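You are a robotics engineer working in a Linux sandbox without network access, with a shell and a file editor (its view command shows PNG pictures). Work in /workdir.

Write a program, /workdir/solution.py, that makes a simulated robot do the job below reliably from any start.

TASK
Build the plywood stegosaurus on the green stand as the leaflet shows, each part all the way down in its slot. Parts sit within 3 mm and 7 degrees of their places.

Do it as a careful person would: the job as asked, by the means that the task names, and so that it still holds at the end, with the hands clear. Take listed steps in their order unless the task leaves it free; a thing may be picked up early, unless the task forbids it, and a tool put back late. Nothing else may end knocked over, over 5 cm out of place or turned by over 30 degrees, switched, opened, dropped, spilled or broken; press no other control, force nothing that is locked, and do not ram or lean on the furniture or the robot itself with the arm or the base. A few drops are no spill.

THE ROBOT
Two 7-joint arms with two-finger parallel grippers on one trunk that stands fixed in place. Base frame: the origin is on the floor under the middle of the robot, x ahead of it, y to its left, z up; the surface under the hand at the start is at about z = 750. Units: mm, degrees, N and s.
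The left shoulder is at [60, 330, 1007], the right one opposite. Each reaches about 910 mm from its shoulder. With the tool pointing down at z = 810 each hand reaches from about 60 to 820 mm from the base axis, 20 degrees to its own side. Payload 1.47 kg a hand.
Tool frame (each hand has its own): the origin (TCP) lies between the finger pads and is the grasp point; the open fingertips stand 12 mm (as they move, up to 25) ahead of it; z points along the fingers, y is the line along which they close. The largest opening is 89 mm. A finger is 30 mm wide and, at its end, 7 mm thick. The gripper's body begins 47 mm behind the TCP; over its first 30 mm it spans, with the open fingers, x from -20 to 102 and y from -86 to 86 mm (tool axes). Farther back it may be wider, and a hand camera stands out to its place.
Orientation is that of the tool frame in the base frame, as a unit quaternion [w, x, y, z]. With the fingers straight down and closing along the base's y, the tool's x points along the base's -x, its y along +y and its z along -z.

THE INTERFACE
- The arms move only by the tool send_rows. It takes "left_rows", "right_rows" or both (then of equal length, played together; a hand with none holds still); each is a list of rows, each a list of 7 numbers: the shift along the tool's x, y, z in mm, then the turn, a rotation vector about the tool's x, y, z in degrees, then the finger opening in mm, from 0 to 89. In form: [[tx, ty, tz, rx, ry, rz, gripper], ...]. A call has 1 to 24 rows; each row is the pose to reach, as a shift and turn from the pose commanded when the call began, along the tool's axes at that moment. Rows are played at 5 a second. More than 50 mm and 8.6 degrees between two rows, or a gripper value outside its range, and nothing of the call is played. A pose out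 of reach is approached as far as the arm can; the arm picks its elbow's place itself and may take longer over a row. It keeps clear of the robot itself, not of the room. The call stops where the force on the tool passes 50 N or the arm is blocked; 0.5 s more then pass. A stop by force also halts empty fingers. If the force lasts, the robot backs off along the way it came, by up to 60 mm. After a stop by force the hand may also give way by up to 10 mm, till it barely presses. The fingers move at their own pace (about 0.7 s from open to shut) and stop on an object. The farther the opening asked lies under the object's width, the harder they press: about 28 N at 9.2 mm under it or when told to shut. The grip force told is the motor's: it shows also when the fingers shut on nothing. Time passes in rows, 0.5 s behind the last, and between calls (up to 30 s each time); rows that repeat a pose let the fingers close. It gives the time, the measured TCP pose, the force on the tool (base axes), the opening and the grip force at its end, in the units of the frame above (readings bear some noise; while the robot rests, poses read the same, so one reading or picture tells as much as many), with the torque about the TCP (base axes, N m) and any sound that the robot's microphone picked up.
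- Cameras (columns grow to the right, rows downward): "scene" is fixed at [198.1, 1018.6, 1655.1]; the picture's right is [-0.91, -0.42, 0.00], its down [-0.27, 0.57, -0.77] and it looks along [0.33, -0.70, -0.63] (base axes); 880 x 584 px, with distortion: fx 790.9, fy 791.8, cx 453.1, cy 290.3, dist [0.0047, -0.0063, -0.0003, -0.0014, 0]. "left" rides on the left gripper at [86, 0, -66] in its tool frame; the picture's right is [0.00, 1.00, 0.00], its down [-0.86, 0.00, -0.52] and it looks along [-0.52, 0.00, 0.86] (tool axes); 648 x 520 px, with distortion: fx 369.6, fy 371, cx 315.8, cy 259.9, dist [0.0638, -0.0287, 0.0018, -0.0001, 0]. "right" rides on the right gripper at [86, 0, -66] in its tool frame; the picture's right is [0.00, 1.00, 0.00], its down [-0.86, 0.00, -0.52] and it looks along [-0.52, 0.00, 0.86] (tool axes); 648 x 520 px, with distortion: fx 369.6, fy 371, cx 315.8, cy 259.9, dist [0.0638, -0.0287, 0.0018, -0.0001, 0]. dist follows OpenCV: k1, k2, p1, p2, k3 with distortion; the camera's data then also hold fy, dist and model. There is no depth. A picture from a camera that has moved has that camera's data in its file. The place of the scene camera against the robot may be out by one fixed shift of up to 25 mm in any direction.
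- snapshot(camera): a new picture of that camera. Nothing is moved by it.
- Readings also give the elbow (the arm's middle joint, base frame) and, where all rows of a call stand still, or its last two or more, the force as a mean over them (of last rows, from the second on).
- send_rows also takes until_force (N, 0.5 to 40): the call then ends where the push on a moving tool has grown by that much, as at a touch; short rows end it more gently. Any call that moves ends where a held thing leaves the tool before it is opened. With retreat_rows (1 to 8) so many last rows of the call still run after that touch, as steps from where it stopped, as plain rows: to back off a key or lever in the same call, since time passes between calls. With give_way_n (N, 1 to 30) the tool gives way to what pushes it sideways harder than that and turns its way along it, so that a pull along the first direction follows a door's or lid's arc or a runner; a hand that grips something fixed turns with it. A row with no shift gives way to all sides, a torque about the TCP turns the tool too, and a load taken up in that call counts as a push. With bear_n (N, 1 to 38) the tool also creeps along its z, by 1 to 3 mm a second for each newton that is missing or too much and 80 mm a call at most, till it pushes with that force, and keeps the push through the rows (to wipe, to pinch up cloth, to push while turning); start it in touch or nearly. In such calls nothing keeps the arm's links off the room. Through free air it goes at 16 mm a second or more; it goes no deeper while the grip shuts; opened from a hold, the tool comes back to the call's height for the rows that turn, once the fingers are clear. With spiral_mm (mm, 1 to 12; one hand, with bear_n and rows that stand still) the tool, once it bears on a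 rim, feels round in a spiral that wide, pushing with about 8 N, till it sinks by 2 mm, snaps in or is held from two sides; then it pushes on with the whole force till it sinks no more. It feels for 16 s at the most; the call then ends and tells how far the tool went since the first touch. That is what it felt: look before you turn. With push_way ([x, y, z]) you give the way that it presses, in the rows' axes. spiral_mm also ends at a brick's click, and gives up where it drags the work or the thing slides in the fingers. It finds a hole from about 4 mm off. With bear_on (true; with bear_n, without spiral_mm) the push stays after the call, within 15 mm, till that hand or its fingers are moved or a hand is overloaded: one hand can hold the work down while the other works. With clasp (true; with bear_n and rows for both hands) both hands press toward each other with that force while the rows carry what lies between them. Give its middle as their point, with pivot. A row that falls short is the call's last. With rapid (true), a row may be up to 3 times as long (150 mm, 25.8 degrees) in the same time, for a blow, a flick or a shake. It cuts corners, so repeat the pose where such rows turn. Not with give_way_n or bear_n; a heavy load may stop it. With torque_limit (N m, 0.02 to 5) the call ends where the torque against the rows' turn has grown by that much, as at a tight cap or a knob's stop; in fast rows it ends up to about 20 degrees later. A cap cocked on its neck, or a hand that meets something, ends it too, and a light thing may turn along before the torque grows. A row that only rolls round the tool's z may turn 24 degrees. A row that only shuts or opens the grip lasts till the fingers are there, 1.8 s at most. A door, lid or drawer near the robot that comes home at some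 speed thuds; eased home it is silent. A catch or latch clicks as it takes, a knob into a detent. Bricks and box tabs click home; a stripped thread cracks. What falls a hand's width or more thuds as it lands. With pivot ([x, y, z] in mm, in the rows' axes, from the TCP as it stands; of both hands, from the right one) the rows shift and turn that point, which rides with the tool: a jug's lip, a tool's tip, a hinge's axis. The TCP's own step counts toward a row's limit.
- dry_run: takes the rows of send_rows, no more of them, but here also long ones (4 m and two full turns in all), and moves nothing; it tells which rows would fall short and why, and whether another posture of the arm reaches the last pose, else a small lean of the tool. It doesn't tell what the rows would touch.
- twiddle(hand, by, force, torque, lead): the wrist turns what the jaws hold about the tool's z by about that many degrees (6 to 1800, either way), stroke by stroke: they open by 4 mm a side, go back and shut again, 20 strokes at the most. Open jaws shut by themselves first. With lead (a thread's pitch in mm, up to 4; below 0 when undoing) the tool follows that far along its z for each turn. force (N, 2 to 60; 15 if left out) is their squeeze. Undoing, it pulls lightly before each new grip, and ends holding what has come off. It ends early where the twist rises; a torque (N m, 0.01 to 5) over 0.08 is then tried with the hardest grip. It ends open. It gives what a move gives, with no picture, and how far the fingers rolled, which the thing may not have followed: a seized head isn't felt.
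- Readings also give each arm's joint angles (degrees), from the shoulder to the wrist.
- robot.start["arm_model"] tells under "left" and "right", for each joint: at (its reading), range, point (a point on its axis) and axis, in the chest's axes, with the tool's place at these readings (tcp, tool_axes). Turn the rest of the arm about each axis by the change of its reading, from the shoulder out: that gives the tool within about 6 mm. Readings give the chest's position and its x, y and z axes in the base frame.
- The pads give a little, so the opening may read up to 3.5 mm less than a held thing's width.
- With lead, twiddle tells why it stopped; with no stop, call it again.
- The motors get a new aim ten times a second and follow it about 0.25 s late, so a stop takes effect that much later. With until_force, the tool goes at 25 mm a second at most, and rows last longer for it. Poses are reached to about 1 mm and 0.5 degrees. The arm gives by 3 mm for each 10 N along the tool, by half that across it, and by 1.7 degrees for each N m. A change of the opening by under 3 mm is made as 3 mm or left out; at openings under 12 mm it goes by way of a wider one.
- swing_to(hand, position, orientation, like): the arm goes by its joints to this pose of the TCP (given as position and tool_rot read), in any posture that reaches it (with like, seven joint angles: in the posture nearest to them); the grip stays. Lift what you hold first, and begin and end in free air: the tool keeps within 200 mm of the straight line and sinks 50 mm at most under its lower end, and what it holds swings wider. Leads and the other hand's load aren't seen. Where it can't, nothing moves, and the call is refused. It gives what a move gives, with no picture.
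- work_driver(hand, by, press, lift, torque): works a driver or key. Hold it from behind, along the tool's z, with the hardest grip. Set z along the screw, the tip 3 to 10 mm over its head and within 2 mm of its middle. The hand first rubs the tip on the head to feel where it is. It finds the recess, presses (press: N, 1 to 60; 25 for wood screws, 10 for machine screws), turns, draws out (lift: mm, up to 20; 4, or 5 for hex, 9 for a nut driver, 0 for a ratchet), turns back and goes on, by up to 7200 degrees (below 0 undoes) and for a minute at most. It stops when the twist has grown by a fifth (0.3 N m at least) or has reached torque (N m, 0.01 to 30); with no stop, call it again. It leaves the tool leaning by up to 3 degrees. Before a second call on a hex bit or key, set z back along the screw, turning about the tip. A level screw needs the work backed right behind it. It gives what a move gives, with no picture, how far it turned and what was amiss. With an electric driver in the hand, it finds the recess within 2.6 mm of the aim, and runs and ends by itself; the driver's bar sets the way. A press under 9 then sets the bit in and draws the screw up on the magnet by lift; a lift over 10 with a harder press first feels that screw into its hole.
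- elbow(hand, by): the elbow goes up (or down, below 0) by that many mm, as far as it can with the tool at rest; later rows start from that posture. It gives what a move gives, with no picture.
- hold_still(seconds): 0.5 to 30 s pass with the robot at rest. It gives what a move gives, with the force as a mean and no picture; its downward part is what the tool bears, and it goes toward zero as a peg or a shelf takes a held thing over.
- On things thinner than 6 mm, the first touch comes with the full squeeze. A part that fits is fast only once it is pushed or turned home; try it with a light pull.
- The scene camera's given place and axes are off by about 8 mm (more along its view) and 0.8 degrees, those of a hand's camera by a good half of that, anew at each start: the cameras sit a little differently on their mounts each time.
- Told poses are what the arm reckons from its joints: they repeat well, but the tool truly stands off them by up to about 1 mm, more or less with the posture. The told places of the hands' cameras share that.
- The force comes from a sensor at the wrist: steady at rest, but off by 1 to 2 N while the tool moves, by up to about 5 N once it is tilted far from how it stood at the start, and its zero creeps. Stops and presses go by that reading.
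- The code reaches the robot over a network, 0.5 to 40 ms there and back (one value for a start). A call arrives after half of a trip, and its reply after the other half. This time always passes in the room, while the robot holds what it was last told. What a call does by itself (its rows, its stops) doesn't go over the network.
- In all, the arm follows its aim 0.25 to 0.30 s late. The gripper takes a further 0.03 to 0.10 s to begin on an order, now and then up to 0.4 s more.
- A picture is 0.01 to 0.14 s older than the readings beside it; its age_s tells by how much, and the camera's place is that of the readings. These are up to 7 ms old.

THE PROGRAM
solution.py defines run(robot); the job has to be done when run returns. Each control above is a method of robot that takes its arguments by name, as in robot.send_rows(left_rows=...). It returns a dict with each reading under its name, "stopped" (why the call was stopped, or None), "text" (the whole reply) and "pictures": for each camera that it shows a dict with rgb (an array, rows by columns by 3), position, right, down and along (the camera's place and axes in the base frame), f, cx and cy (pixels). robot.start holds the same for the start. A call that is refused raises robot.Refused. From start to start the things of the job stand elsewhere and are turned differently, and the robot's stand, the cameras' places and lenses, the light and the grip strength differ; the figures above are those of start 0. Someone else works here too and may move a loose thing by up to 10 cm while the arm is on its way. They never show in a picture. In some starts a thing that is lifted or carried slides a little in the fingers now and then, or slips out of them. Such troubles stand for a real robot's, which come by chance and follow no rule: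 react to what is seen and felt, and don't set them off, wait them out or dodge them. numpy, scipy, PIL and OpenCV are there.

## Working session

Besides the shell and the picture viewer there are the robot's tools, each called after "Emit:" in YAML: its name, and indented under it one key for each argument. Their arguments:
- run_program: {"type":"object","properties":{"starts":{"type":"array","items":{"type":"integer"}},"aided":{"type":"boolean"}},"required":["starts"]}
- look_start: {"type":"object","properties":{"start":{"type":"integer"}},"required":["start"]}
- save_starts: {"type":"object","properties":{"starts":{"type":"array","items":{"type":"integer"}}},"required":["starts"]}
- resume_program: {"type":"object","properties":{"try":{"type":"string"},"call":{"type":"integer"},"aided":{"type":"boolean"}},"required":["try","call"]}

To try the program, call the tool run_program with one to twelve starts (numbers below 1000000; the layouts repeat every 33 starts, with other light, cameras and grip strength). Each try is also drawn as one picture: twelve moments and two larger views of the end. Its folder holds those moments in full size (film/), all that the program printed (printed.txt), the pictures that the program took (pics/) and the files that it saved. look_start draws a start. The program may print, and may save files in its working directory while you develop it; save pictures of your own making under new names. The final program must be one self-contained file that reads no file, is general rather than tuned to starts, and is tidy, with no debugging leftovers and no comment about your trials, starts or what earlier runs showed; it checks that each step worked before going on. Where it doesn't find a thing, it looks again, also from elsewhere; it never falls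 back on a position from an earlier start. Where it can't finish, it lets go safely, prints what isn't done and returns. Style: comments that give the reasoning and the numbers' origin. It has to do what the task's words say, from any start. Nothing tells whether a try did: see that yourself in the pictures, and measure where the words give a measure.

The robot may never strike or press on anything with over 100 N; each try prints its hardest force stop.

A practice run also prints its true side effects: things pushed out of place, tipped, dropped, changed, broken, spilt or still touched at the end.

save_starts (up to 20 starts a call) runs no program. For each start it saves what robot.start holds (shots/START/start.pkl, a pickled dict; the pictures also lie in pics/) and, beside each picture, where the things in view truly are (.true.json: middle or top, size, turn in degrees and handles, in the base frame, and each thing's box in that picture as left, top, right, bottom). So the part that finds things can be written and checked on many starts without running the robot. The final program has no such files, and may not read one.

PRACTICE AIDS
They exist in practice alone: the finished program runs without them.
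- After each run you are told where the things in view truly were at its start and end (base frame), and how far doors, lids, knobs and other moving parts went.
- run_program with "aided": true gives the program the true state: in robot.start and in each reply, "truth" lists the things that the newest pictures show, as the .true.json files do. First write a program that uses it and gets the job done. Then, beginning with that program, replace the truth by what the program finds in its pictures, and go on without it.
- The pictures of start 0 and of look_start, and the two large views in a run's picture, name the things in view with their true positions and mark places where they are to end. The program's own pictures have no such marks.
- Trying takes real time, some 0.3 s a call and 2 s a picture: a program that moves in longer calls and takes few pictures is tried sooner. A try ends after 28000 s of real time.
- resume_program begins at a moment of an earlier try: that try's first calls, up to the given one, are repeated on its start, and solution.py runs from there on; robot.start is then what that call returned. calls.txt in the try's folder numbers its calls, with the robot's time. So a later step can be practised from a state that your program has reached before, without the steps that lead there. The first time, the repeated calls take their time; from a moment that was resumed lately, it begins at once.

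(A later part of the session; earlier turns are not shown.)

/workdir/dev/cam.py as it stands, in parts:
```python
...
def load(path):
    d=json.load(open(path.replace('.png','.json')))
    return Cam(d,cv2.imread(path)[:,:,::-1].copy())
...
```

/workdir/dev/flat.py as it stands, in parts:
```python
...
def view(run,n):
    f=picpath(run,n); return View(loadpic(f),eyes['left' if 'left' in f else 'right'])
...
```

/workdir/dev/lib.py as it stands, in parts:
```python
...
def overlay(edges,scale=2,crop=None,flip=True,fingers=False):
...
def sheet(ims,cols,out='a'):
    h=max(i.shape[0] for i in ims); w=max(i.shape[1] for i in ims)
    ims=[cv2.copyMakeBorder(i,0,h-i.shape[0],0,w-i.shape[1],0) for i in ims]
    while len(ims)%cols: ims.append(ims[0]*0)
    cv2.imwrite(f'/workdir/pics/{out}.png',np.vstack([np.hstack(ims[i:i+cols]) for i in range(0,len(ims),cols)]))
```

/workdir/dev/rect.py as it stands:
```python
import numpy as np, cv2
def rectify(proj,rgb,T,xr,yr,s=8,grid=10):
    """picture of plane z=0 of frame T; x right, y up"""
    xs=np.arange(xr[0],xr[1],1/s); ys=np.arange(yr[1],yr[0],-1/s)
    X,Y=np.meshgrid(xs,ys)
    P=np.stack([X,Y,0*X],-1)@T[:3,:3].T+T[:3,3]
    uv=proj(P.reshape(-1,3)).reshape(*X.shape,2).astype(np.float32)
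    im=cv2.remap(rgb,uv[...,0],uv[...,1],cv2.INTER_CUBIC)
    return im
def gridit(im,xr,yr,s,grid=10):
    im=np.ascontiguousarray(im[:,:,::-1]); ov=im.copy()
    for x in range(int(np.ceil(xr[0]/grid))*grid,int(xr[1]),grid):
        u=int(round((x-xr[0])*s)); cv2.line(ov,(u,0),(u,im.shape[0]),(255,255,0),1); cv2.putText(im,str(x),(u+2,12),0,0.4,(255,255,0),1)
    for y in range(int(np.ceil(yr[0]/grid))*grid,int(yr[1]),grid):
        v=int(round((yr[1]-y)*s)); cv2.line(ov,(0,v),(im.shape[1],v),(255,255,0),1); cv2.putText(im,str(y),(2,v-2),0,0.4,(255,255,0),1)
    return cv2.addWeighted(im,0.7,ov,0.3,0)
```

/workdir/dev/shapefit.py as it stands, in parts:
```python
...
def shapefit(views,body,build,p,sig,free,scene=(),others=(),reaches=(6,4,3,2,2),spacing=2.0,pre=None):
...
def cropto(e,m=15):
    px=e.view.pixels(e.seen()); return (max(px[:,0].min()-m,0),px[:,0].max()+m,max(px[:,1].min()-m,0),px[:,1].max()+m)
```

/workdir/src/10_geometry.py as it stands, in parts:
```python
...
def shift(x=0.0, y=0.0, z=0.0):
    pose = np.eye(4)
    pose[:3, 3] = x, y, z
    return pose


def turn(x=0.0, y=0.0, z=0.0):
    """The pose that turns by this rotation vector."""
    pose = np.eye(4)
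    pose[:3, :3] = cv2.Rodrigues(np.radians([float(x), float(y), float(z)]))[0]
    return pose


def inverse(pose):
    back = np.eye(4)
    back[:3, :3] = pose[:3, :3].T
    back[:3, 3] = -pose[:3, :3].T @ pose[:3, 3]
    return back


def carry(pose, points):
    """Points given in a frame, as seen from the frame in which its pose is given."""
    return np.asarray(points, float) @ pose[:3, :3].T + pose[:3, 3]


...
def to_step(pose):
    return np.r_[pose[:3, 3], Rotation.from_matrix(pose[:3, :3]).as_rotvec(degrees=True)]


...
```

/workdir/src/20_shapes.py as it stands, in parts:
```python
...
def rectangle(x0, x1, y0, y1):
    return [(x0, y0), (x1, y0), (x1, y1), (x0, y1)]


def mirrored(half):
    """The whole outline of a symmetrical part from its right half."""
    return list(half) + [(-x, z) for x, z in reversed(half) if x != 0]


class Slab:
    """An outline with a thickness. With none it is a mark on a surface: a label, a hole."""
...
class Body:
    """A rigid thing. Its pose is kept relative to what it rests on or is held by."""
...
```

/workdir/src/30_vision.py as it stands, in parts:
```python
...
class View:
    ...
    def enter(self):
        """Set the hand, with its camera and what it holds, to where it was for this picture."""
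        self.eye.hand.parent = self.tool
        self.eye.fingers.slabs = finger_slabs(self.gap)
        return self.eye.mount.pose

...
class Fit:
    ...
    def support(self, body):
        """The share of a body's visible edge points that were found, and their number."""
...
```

View /workdir/pics/a.png

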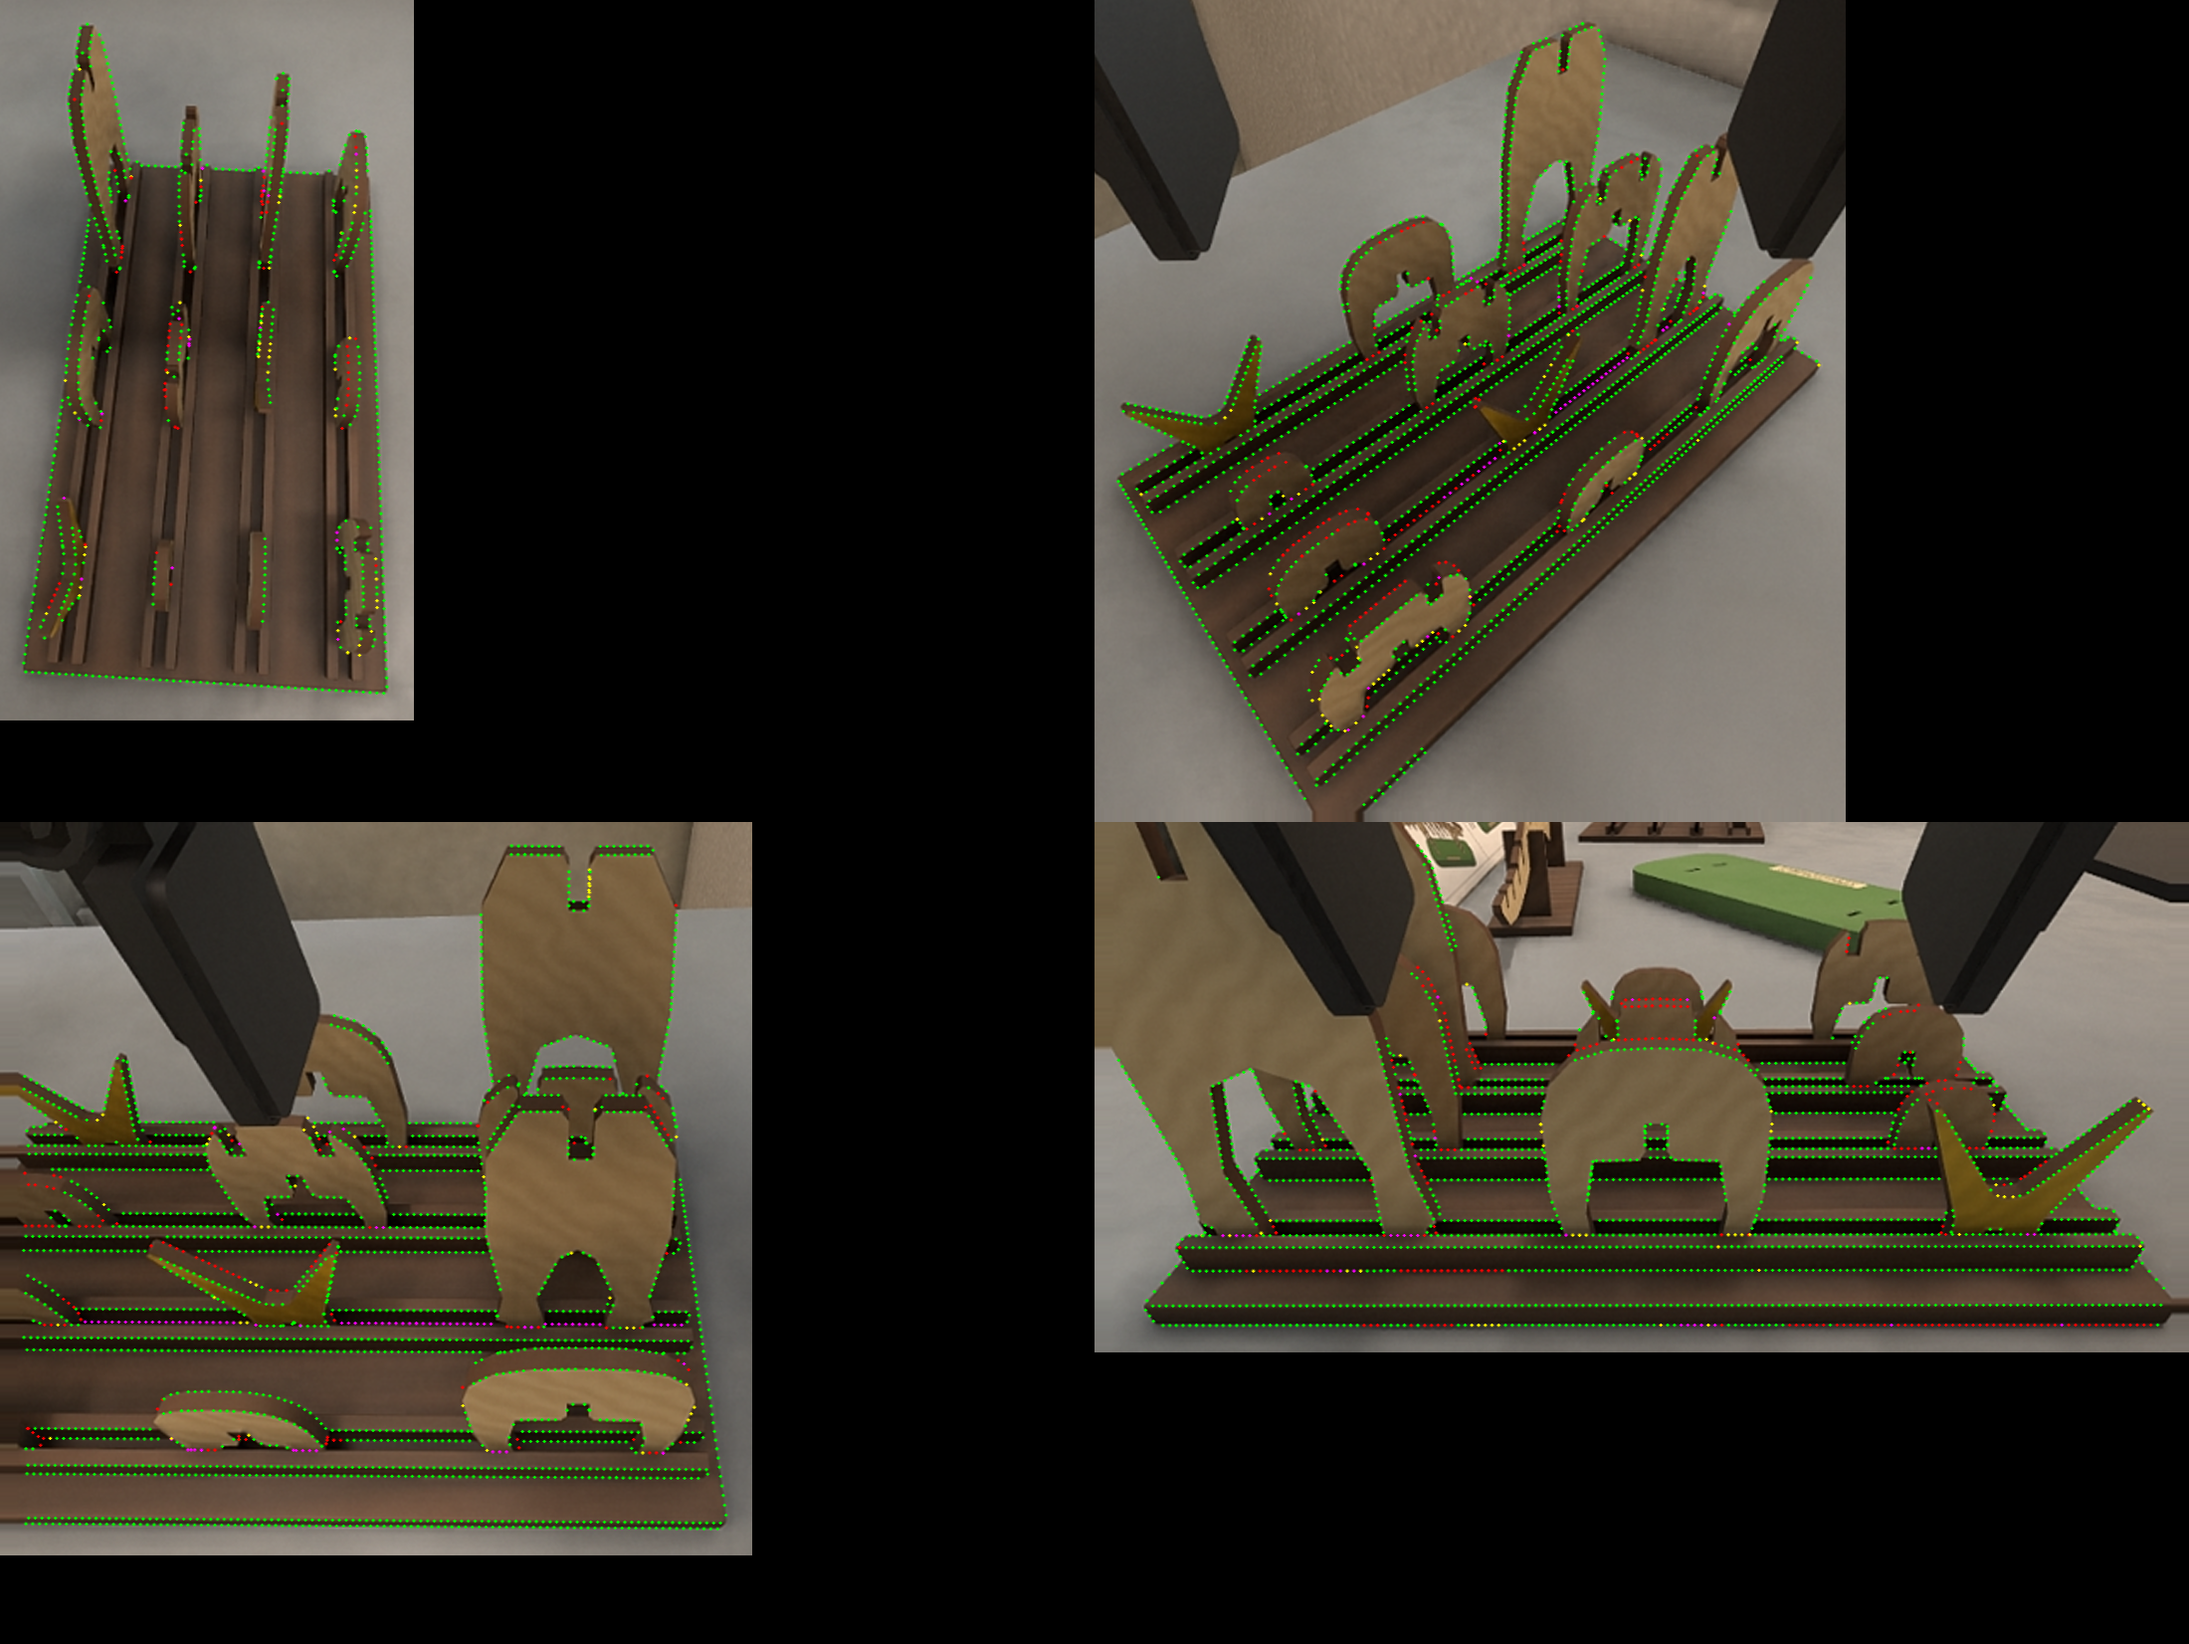

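View /workdir/pics/b.png

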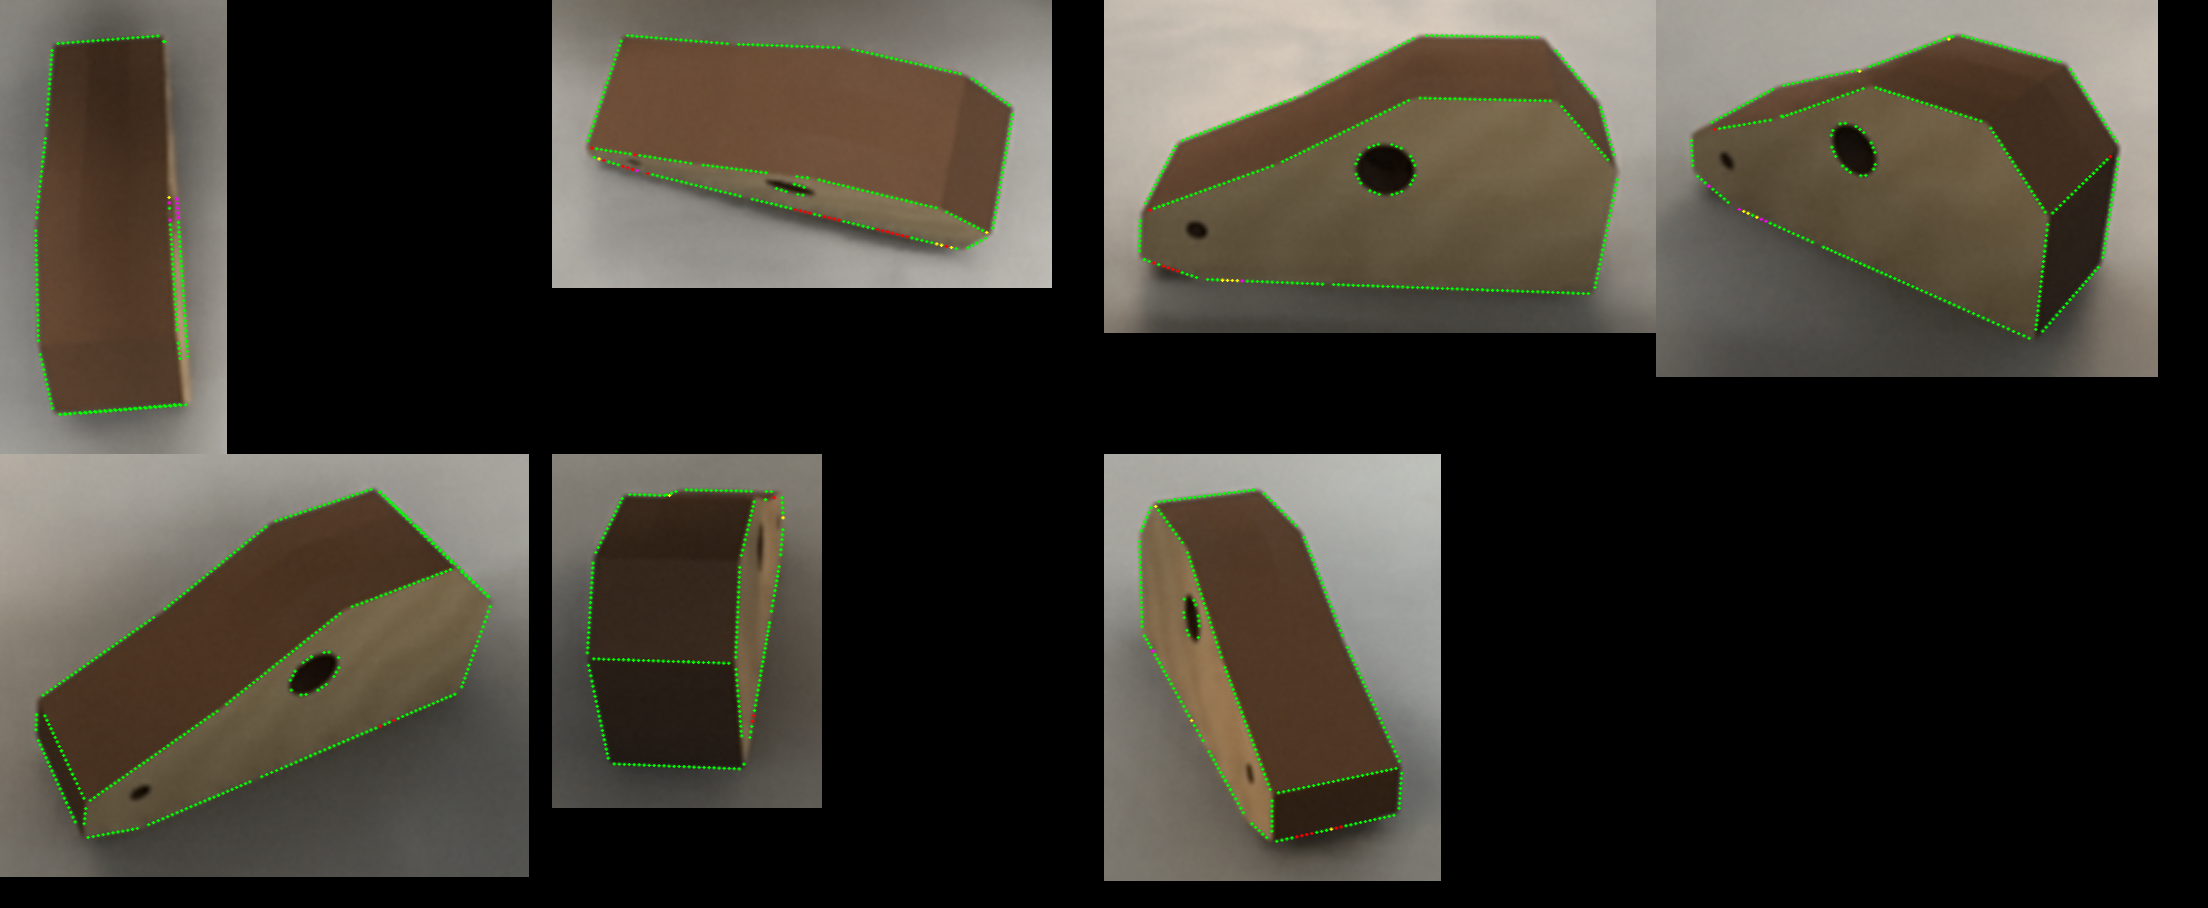

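```bash
cd /workdir/dev && cat > pr.py <<'EOF'
__name__='x'
exec(open('/workdir/dev/flat.py').read()); exec(open('/workdir/dev/shapefit.py').read())
T=shift(612,-268,758)@turn(z=-98)
ims=[]
for n in (28,30,32,35,37):
    v=view(5,n); print(n,carry(inverse(T),v.enter()[:3,3]))
v=view(9,238); a=gridit(rectify(v.project,v.rgb,T,(-100,100),(-120,120),4),(-100,100),(-120,120),4)
T=shift(561,109,770)@turn(z=-54)
for n,xr in ((43,(40,140)),(46,(-140,-40))):
    v=view(5,n); print(carry(inverse(T),v.enter()[:3,3]))
    if carry(inverse(T),v.enter()[:3,3])[0]*xr[0]<0: xr=(-xr[1],-xr[0])
    ims.append(gridit(rectify(v.project,v.rgb,T,xr,(-60,60),8),xr,(-60,60),8))
sheet([a]+ims,3)
EOF
python3 pr.py
```

```text
28 [  -1.19 -187.99   80.62]
30 [   0.3  -119.44  111.53]
32 [  0.85 -39.46 225.79]
35 [ -0.6  -88.68 142.67]
37 [-132.39  -20.96  149.53]
[-85.17 -27.12 146.  ]
[ 79.72 -23.18 145.12]
```

View /workdir/pics/a.png

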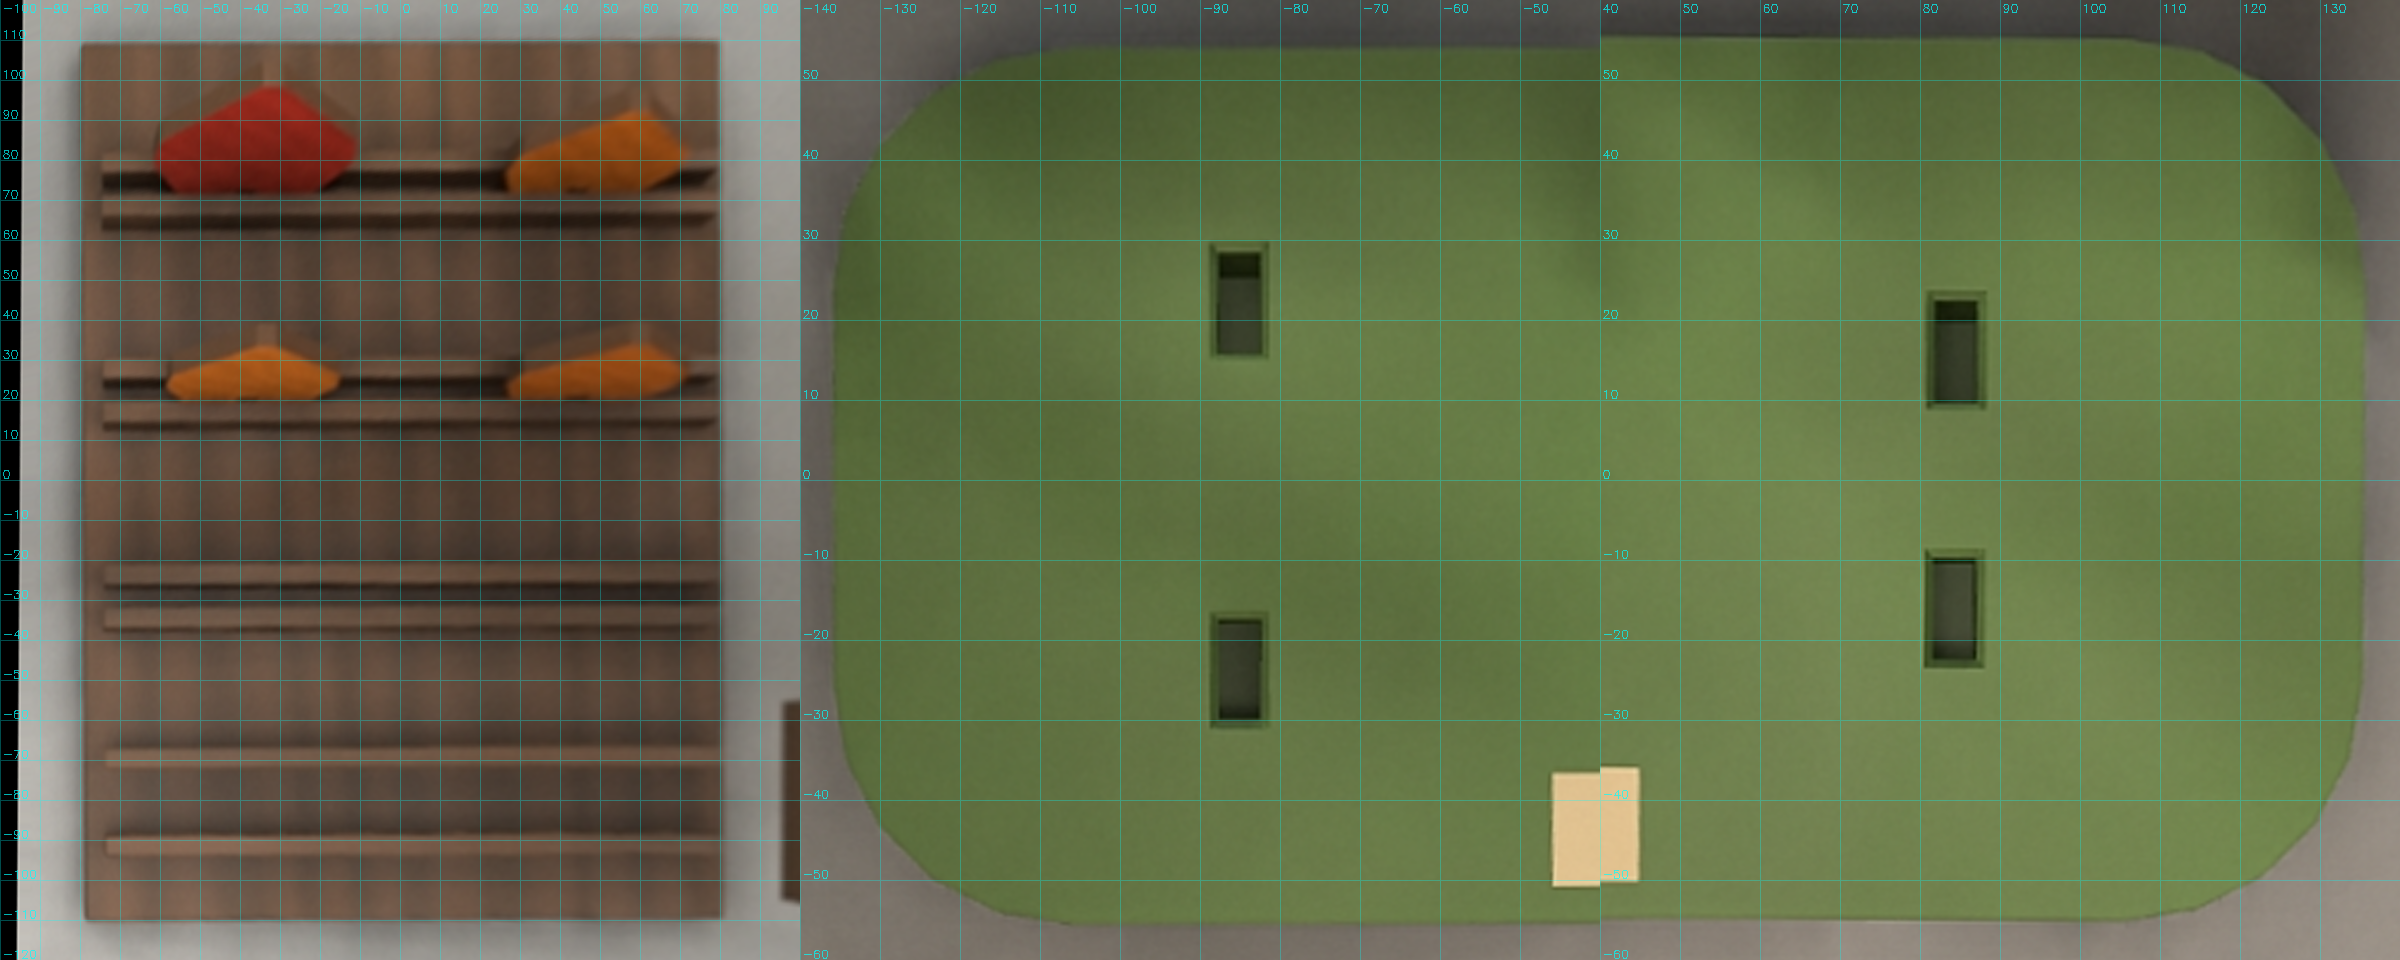

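```bash
cd /workdir && cat > src/25_kit.py <<'EOF'


# ----------------------------------------------------------------------------------------------
# The kit. All sizes were measured by fitting outlines to close pictures of the parts.
# A part's frame: x across its face, y through its thickness, z up, origin in the middle of its foot.
# ----------------------------------------------------------------------------------------------

TABLE = 750.0
PLY = 5.0
SLOT = 2.75  # half the width of every slot
MOUTH = 4.25  # half its width at the lead-in, which is 2.6 deep


def foot_slot(mouth, depth):
    """The right half of a slot that is open downward, from its ceiling to its mouth."""
    return [(0, mouth + depth), (SLOT, mouth + depth), (SLOT, mouth + 2.6), (MOUTH, mouth)]


def plate_notch(top):
    """The notch 14 mm beside a rib's middle that takes a back plate, and the rib's crown."""
    return [(16.75, top - 4.8), (16.75, top - 13), (11.25, top - 13), (11.25, top - 2.9),
            (9.75, top - 0.5), (0, top)]


def leg(apart, crotch, hip, top):
    """A leg frame whose 12 mm tabs stand this far from its middle."""
    return [(0, crotch), (apart - 11, crotch - 4.5), (apart - 4, crotch / 2), (apart - 6, 11),
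            (apart - 6, 1), (apart - 5, 0), (apart + 5, 0), (apart + 6, 1), (apart + 6, 11),
            (apart + 9, 13), (apart + 6, crotch / 2), (hip, crotch + 8), (hip - 3, top - 14),
            (hip - 11, top), (MOUTH, top), (SLOT, top - 2.6), (SLOT, top - 14), (0, top - 14)]


HALF_OUTLINES = {
    "hind leg": leg(23, 60.5, 30, 115),
    "foreleg": leg(16, 52.3, 24, 101),
    "long rib": foot_slot(43.1, 11.1) + [(18.1, 42.7), (21.1, 21.1), (19.1, 0), (25.6, 0),
                                         (30.1, 27.9), (29.8, 56.2), (27, 65.9), (20.9, 72.5),
                                         (18.1, 73.6)] + plate_notch(76.4),
    "plain rib": foot_slot(34.1, 11.1) + [(16.1, 33.7), (19.1, 16.8), (17.1, 0), (23.6, 0),
                                          (28.1, 22.1), (27.8, 47), (25.1, 55.9), (19.4, 61.9),
                                          (10.9, 64.8), (0, 65.4)],
    "short rib": foot_slot(25.1, 11.1) + [(14.1, 24.7), (17.1, 12.1), (15.1, 0), (21.6, 0),
                                          (26.1, 17), (25.8, 38.1), (23.5, 47.9),
                                          (17.9, 54.8)] + plate_notch(58.4),
    "wide ring": foot_slot(12, 11.1) + [(8.5, 11.7), (11.6, 5.8), (9.7, 0), (15.6, 0), (20.1, 9),
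                                        (19.8, 23.1), (18, 30.9), (14, 36.1), (8, 38.7), (0, 39.3)],
    "narrow ring": foot_slot(6.1, 11.1) + [(5.4, 5.9), (8.7, 2.7), (6.6, 0), (10.8, 0), (15.1, 5.8),
                                           (14.9, 17), (13.4, 23.9), (10.4, 28.5), (5.9, 30.8),
                                           (0, 31.3)],
    "spikes": foot_slot(0, 10.1) + [(11, 0), (12, 14.1), (26.1, 48.1), (24.6, 49.2), (4, 22.1),
                                    (0, 21.2)],
    "large plate": foot_slot(0, 10.1) + [(12, 0), (23, 22), (22, 31.2), (2, 52), (0, 52)],
    "small plate": foot_slot(0, 10.1) + [(12, 0), (20, 17.8), (19, 25.2), (2, 42), (0, 42)],
}
FACE_PAINTS = {"spikes": "yellow", "large plate": "red", "small plate": "orange"}

# The backbone from tail to neck: x, its upper and its lower edge. Notches go half way through.
SPINE = np.array([(-218, 38, 34), (-198, 40, 22), (-172, 39, 19), (-145, 41.8, 19.8),
                  (-116, 50, 24), (-84, 60, 30), (-40, 67, 37), (0, 68, 38), (40, 62, 32),
                  (84, 46, 16), (114, 29, 5), (140, 18, 0), (160, 16, 0)], float)
NOTCHES = (-198, -172, -144, -116, -56, -28, 0, 28, 56, 114)
LEGS_AT = 84  # the two notches in the lower edge, and the holes in the stand
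PEG_AT = 152

SKULL_OUTLINE = [(-13, 0), (31.7, 0), (38.6, 3), (37.6, 9), (21.7, 16), (7.3, 24), (-7, 24), (-14, 16)]
SKULL_THICKNESS = 15.7


def notch_floor(x):
    return np.interp(x, SPINE[:, 0], SPINE[:, 1:].mean(1))


def spine_edge(column, notches):
    """The upper (column 1) or lower (column 2) edge of the backbone with its notches cut in."""
    inward = -2.6 if column == 1 else 2.6
    points = [(x, z) for x, z in SPINE[:, [0, column]] if min(abs(x - n) for n in notches) > MOUTH]
    for n in notches:
        rim = np.interp(n + np.array([-MOUTH, -SLOT, SLOT, MOUTH]), SPINE[:, 0], SPINE[:, column])
        first = sum(x < n for x, _ in points)
        points[first:first] = [(n - MOUTH, rim[0]), (n - SLOT, rim[1] + inward),
                               (n - SLOT, notch_floor(n)), (n + SLOT, notch_floor(n)),
                               (n + SLOT, rim[2] + inward), (n + MOUTH, rim[3])]
    return points


def arc(x, y, radius, angles):
    return [(x + radius * np.cos(a), y + radius * np.sin(a)) for a in np.radians(angles)]


def part_slabs(kind):
    if kind == "backbone":
        outline = spine_edge(2, (-LEGS_AT, LEGS_AT)) + spine_edge(1, NOTCHES)[::-1]
        peg = [(PEG_AT + x, z) for x, z in ((-6, 17.4), (6, 16.2), (6, 29), (4.5, 32), (-4.5, 32), (-6, 29))]
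        return [Slab(outline, -PLY / 2, PLY / 2, UPRIGHT, "wood", "edge"),
                Slab(peg, -PLY / 2, PLY / 2, UPRIGHT, "edge")]
    if kind == "skull":
        half, eye = SKULL_THICKNESS / 2, arc(10.3, 15.7, 3.4, range(0, 360, 45))
        return [Slab(SKULL_OUTLINE, -half, half, UPRIGHT, "wood", "edge")] + [
            Slab(eye, side, side, UPRIGHT, "eye") for side in (-half - 0.1, half + 0.1)]
    return [Slab(mirrored(HALF_OUTLINES[kind]), -PLY / 2, PLY / 2, UPRIGHT,
                 FACE_PAINTS.get(kind, "wood"), "edge")]


def stand_slabs():
    """The stand's frame: x toward the head, origin under its middle. The label is at -y."""
    outline = []
    for quarter, (x, y) in enumerate(((105, 25), (-105, 25), (-105, -25), (105, -25))):
        outline += arc(x, y, 30, 90 * quarter + np.arange(0, 91, 18))
    holes = [rectangle(x - 2.9, x + 2.9, y - 6.4, y + 6.4)
             for x, apart in ((-LEGS_AT, 23), (LEGS_AT, 16)) for y in (-apart, apart)]
    return ([Slab(outline, 0, 20, LEVEL, "green"),
             Slab(rectangle(-45, 45, -50, -36), 20.1, 20.1, LEVEL, "label")]
            + [Slab(hole, 20.1, 20.1, LEVEL, "hole") for hole in holes])


def rack_slabs(length, width, grooves):
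    """A base 8 mm thick with a pair of rails along x for each groove (its y and its half width)."""
    slabs = [box(-length / 2, length / 2, -width / 2, width / 2, 0, 8, "rack")]
    for y, half in grooves:
        for inner in (y + half, y - half - 4.7):
            slabs.append(box(5 - length / 2, length / 2 - 5, inner, inner + 4.7, 8, 17, "rack"))
    return slabs


def holder_slabs():
    return [box(-110, 110, -30, 30, 0, 8, "rack")] + [
        box(x - 2.4, x + 2.4, -14, 14, 8, top, "rack") for x, top in ((-LEGS_AT, 65), (LEGS_AT, 51))]


# How the kit comes laid out: each rack's shape, and its parts with their x, y and z in it.
RACKS = {
    "bone rack": (rack_slabs(270, 160, [(y, 2.9) for y in (-60, -20, 20, 60)]),
                  [(kind, x, y, 8) for y, row in ((-60, ("short rib", "wide ring", "plain rib")),
                                                  (-20, ("wide ring", "spikes", "foreleg")),
                                                  (20, ("narrow ring", "short rib", "long rib")),
                                                  (60, ("spikes", "plain rib", "hind leg")))
                   for x, kind in zip((-92, 0, 92), row)]),
    "plate rack": (rack_slabs(160, 220, [(70, 2.9), (20, 2.9), (-30, 2.9), (-80, 8.4)]),
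                   [("large plate", -40, 70, 8), ("small plate", 40, 70, 8),
                    ("small plate", -40, 20, 8), ("small plate", 40, 20, 8),
                    ("small plate", -40, -30, 8), ("large plate", 40, -30, 8)]),
    "holder": (holder_slabs(), [("backbone", 0, 0, 12)]),
}
EOF
cat > dev/pr2.py <<'EOF'
__name__='x'
exec(open('/workdir/dev/flat.py').read()); exec(open('/workdir/dev/shapefit.py').read())
st=pickle.load(open('/workdir/shots/0/start.pkl','rb'))
for h in ('left','right'): print(st['arm_model'][h])
rk=Body('r',RACKS['plate rack'][0],local=shift(612,-268,750)@turn(z=-98))
parts=[Body(k,part_slabs(k),rk,shift(x,y,z)) for k,x,y,z in RACKS['plate rack'][1]]+[Body('skull',part_slabs('skull'),rk,shift(-12,-80,8))]
vs=[view(5,n) for n in (28,30,32,35,37)]
free={rk:[2,2,0,0,0,1]}
for v in vs: free[v.tool]=[.7,.7,.7,.1,.1,.1]
Fit(vs,parts+[rk],[],free,(8,4,3))
for b in parts: free[b]=[2,.3,0,1.5,0,.3]
f=Fit(vs,parts+[rk],[],free,(4,3,2))
for b in [rk]+parts: print(b.name,to_step(b.local),f.support(b))
ims=[overlay(f.edges[i],1.5,cropto(f.edges[i])) for i in (1,2,4)]
sd=Body('s',stand_slabs(),local=shift(561,109,750)@turn(z=-54))
vs=[view(5,n) for n in (41,43,46,48)]
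free={sd:[2,2,0,0,0,1]}
for v in vs: free[v.tool]=[.7,.7,.7,.1,.1,.1]
f=Fit(vs,[sd],[],free,(8,4,3)); print(f.support(sd))
sheet(ims+[overlay(f.edges[i],1.5,cropto(f.edges[i])) for i in (0,1,3)],3)
EOF
cd dev; python3 pr2.py
```

```text
{'at': [66.21, -13.88, -35.49, 112.99, -8.16, 78.46, -146.85], 'range': [[-175.0, 175.0], [-116.0, 118.0], [-175.0, 175.0], [-3.0, 181.0], [-175.0, 175.0], [-95.0, 178.0], [-175.0, 175.0]], 'point': [[60.0, 330.0, 0.0], [60.0, 330.0, 0.0], [31.7, 394.3, 284.4], [76.3, 368.6, 294.7], [376.1, 185.9, 301.6], [376.1, 185.9, 301.6], [439.7, 144.3, 204.6]], 'axis': [[0.0, 0.0, -1.0], [0.915, 0.4034, 0.0], [0.0968, -0.2195, -0.9708], [0.5177, 0.8441, -0.1392], [-0.8203, 0.536, 0.1994], [0.547, 0.8372, -0.0002], [-0.0005, 0.0006, 1.0]], 'slides': [False, False, False, False, False, False, False], 'tcp': [439.8, 144.2, 54.8], 'tool_axes': [[-1.0, 0.0001, -0.0005], [0.0001, 1.0, -0.0006], [0.0005, -0.0006, -1.0]]}
{'at': [95.97, -32.56, -68.16, 117.23, -30.66, 77.97, -141.6], 'range': [[-175.0, 175.0], [-116.0, 118.0], [-175.0, 175.0], [-3.0, 181.0], [-175.0, 175.0], [-95.0, 178.0], [-175.0, 175.0]], 'point': [[60.0, -330.0, 0.0], [60.0, -330.0, 0.0], [76.4, -486.8, 246.9], [123.2, -465.4, 257.5], [421.0, -279.5, 251.5], [421.0, -279.5, 251.5], [480.6, -232.2, 154.6]], 'axis': [[0.0, 0.0, 1.0], [-0.9946, -0.1041, 0.0], [0.056, -0.5353, 0.8428], [-0.4514, 0.7393, 0.4996], [0.7662, 0.6081, -0.2076], [-0.6215, 0.7834, 0.0009], [0.0, 0.0012, -1.0]], 'slides': [False, False, False, False, False, False, False], 'tcp': [480.6, -232.0, 4.8], 'tool_axes': [[-1.0, -0.0003, 0.0], [-0.0003, 1.0, 0.0012], [0.0, 0.0012, -1.0]]}
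r [ 612.   -267.78  750.      0.     -0.    -97.91] (np.float64(0.8553347760508884), np.float64(3049.8))
large plate [-40.17  70.11   8.    -0.44  -0.     0.01] (np.float64(0.9327956989247311), np.float64(223.2))
small plate [40.   70.12  8.   -0.39  0.   -0.03] (np.float64(0.9429967426710097), np.float64(122.8))
small plate [-40.08  20.14   8.    -0.1    0.     0.01] (np.float64(0.932349323493235), np.float64(162.60000000000002))
small plate [39.97 20.06  8.   -0.23  0.   -0.01] (np.float64(0.9006116207951069), np.float64(130.8))
small plate [-40.17 -30.1    8.    -0.48  -0.     0.16] (np.float64(0.6161998485995459), np.float64(264.2))
large plate [ 40.02 -29.96   8.    -0.29   0.    -0.12] (np.float64(0.5020463847203274), np.float64(293.20000000000005))
skull [-11.25 -80.09   8.    -0.37  -0.    -0.07] (np.float64(0.7796143250688705), np.float64(435.6))
(np.float64(0.9309290953545232), np.float64(1636.0))
```

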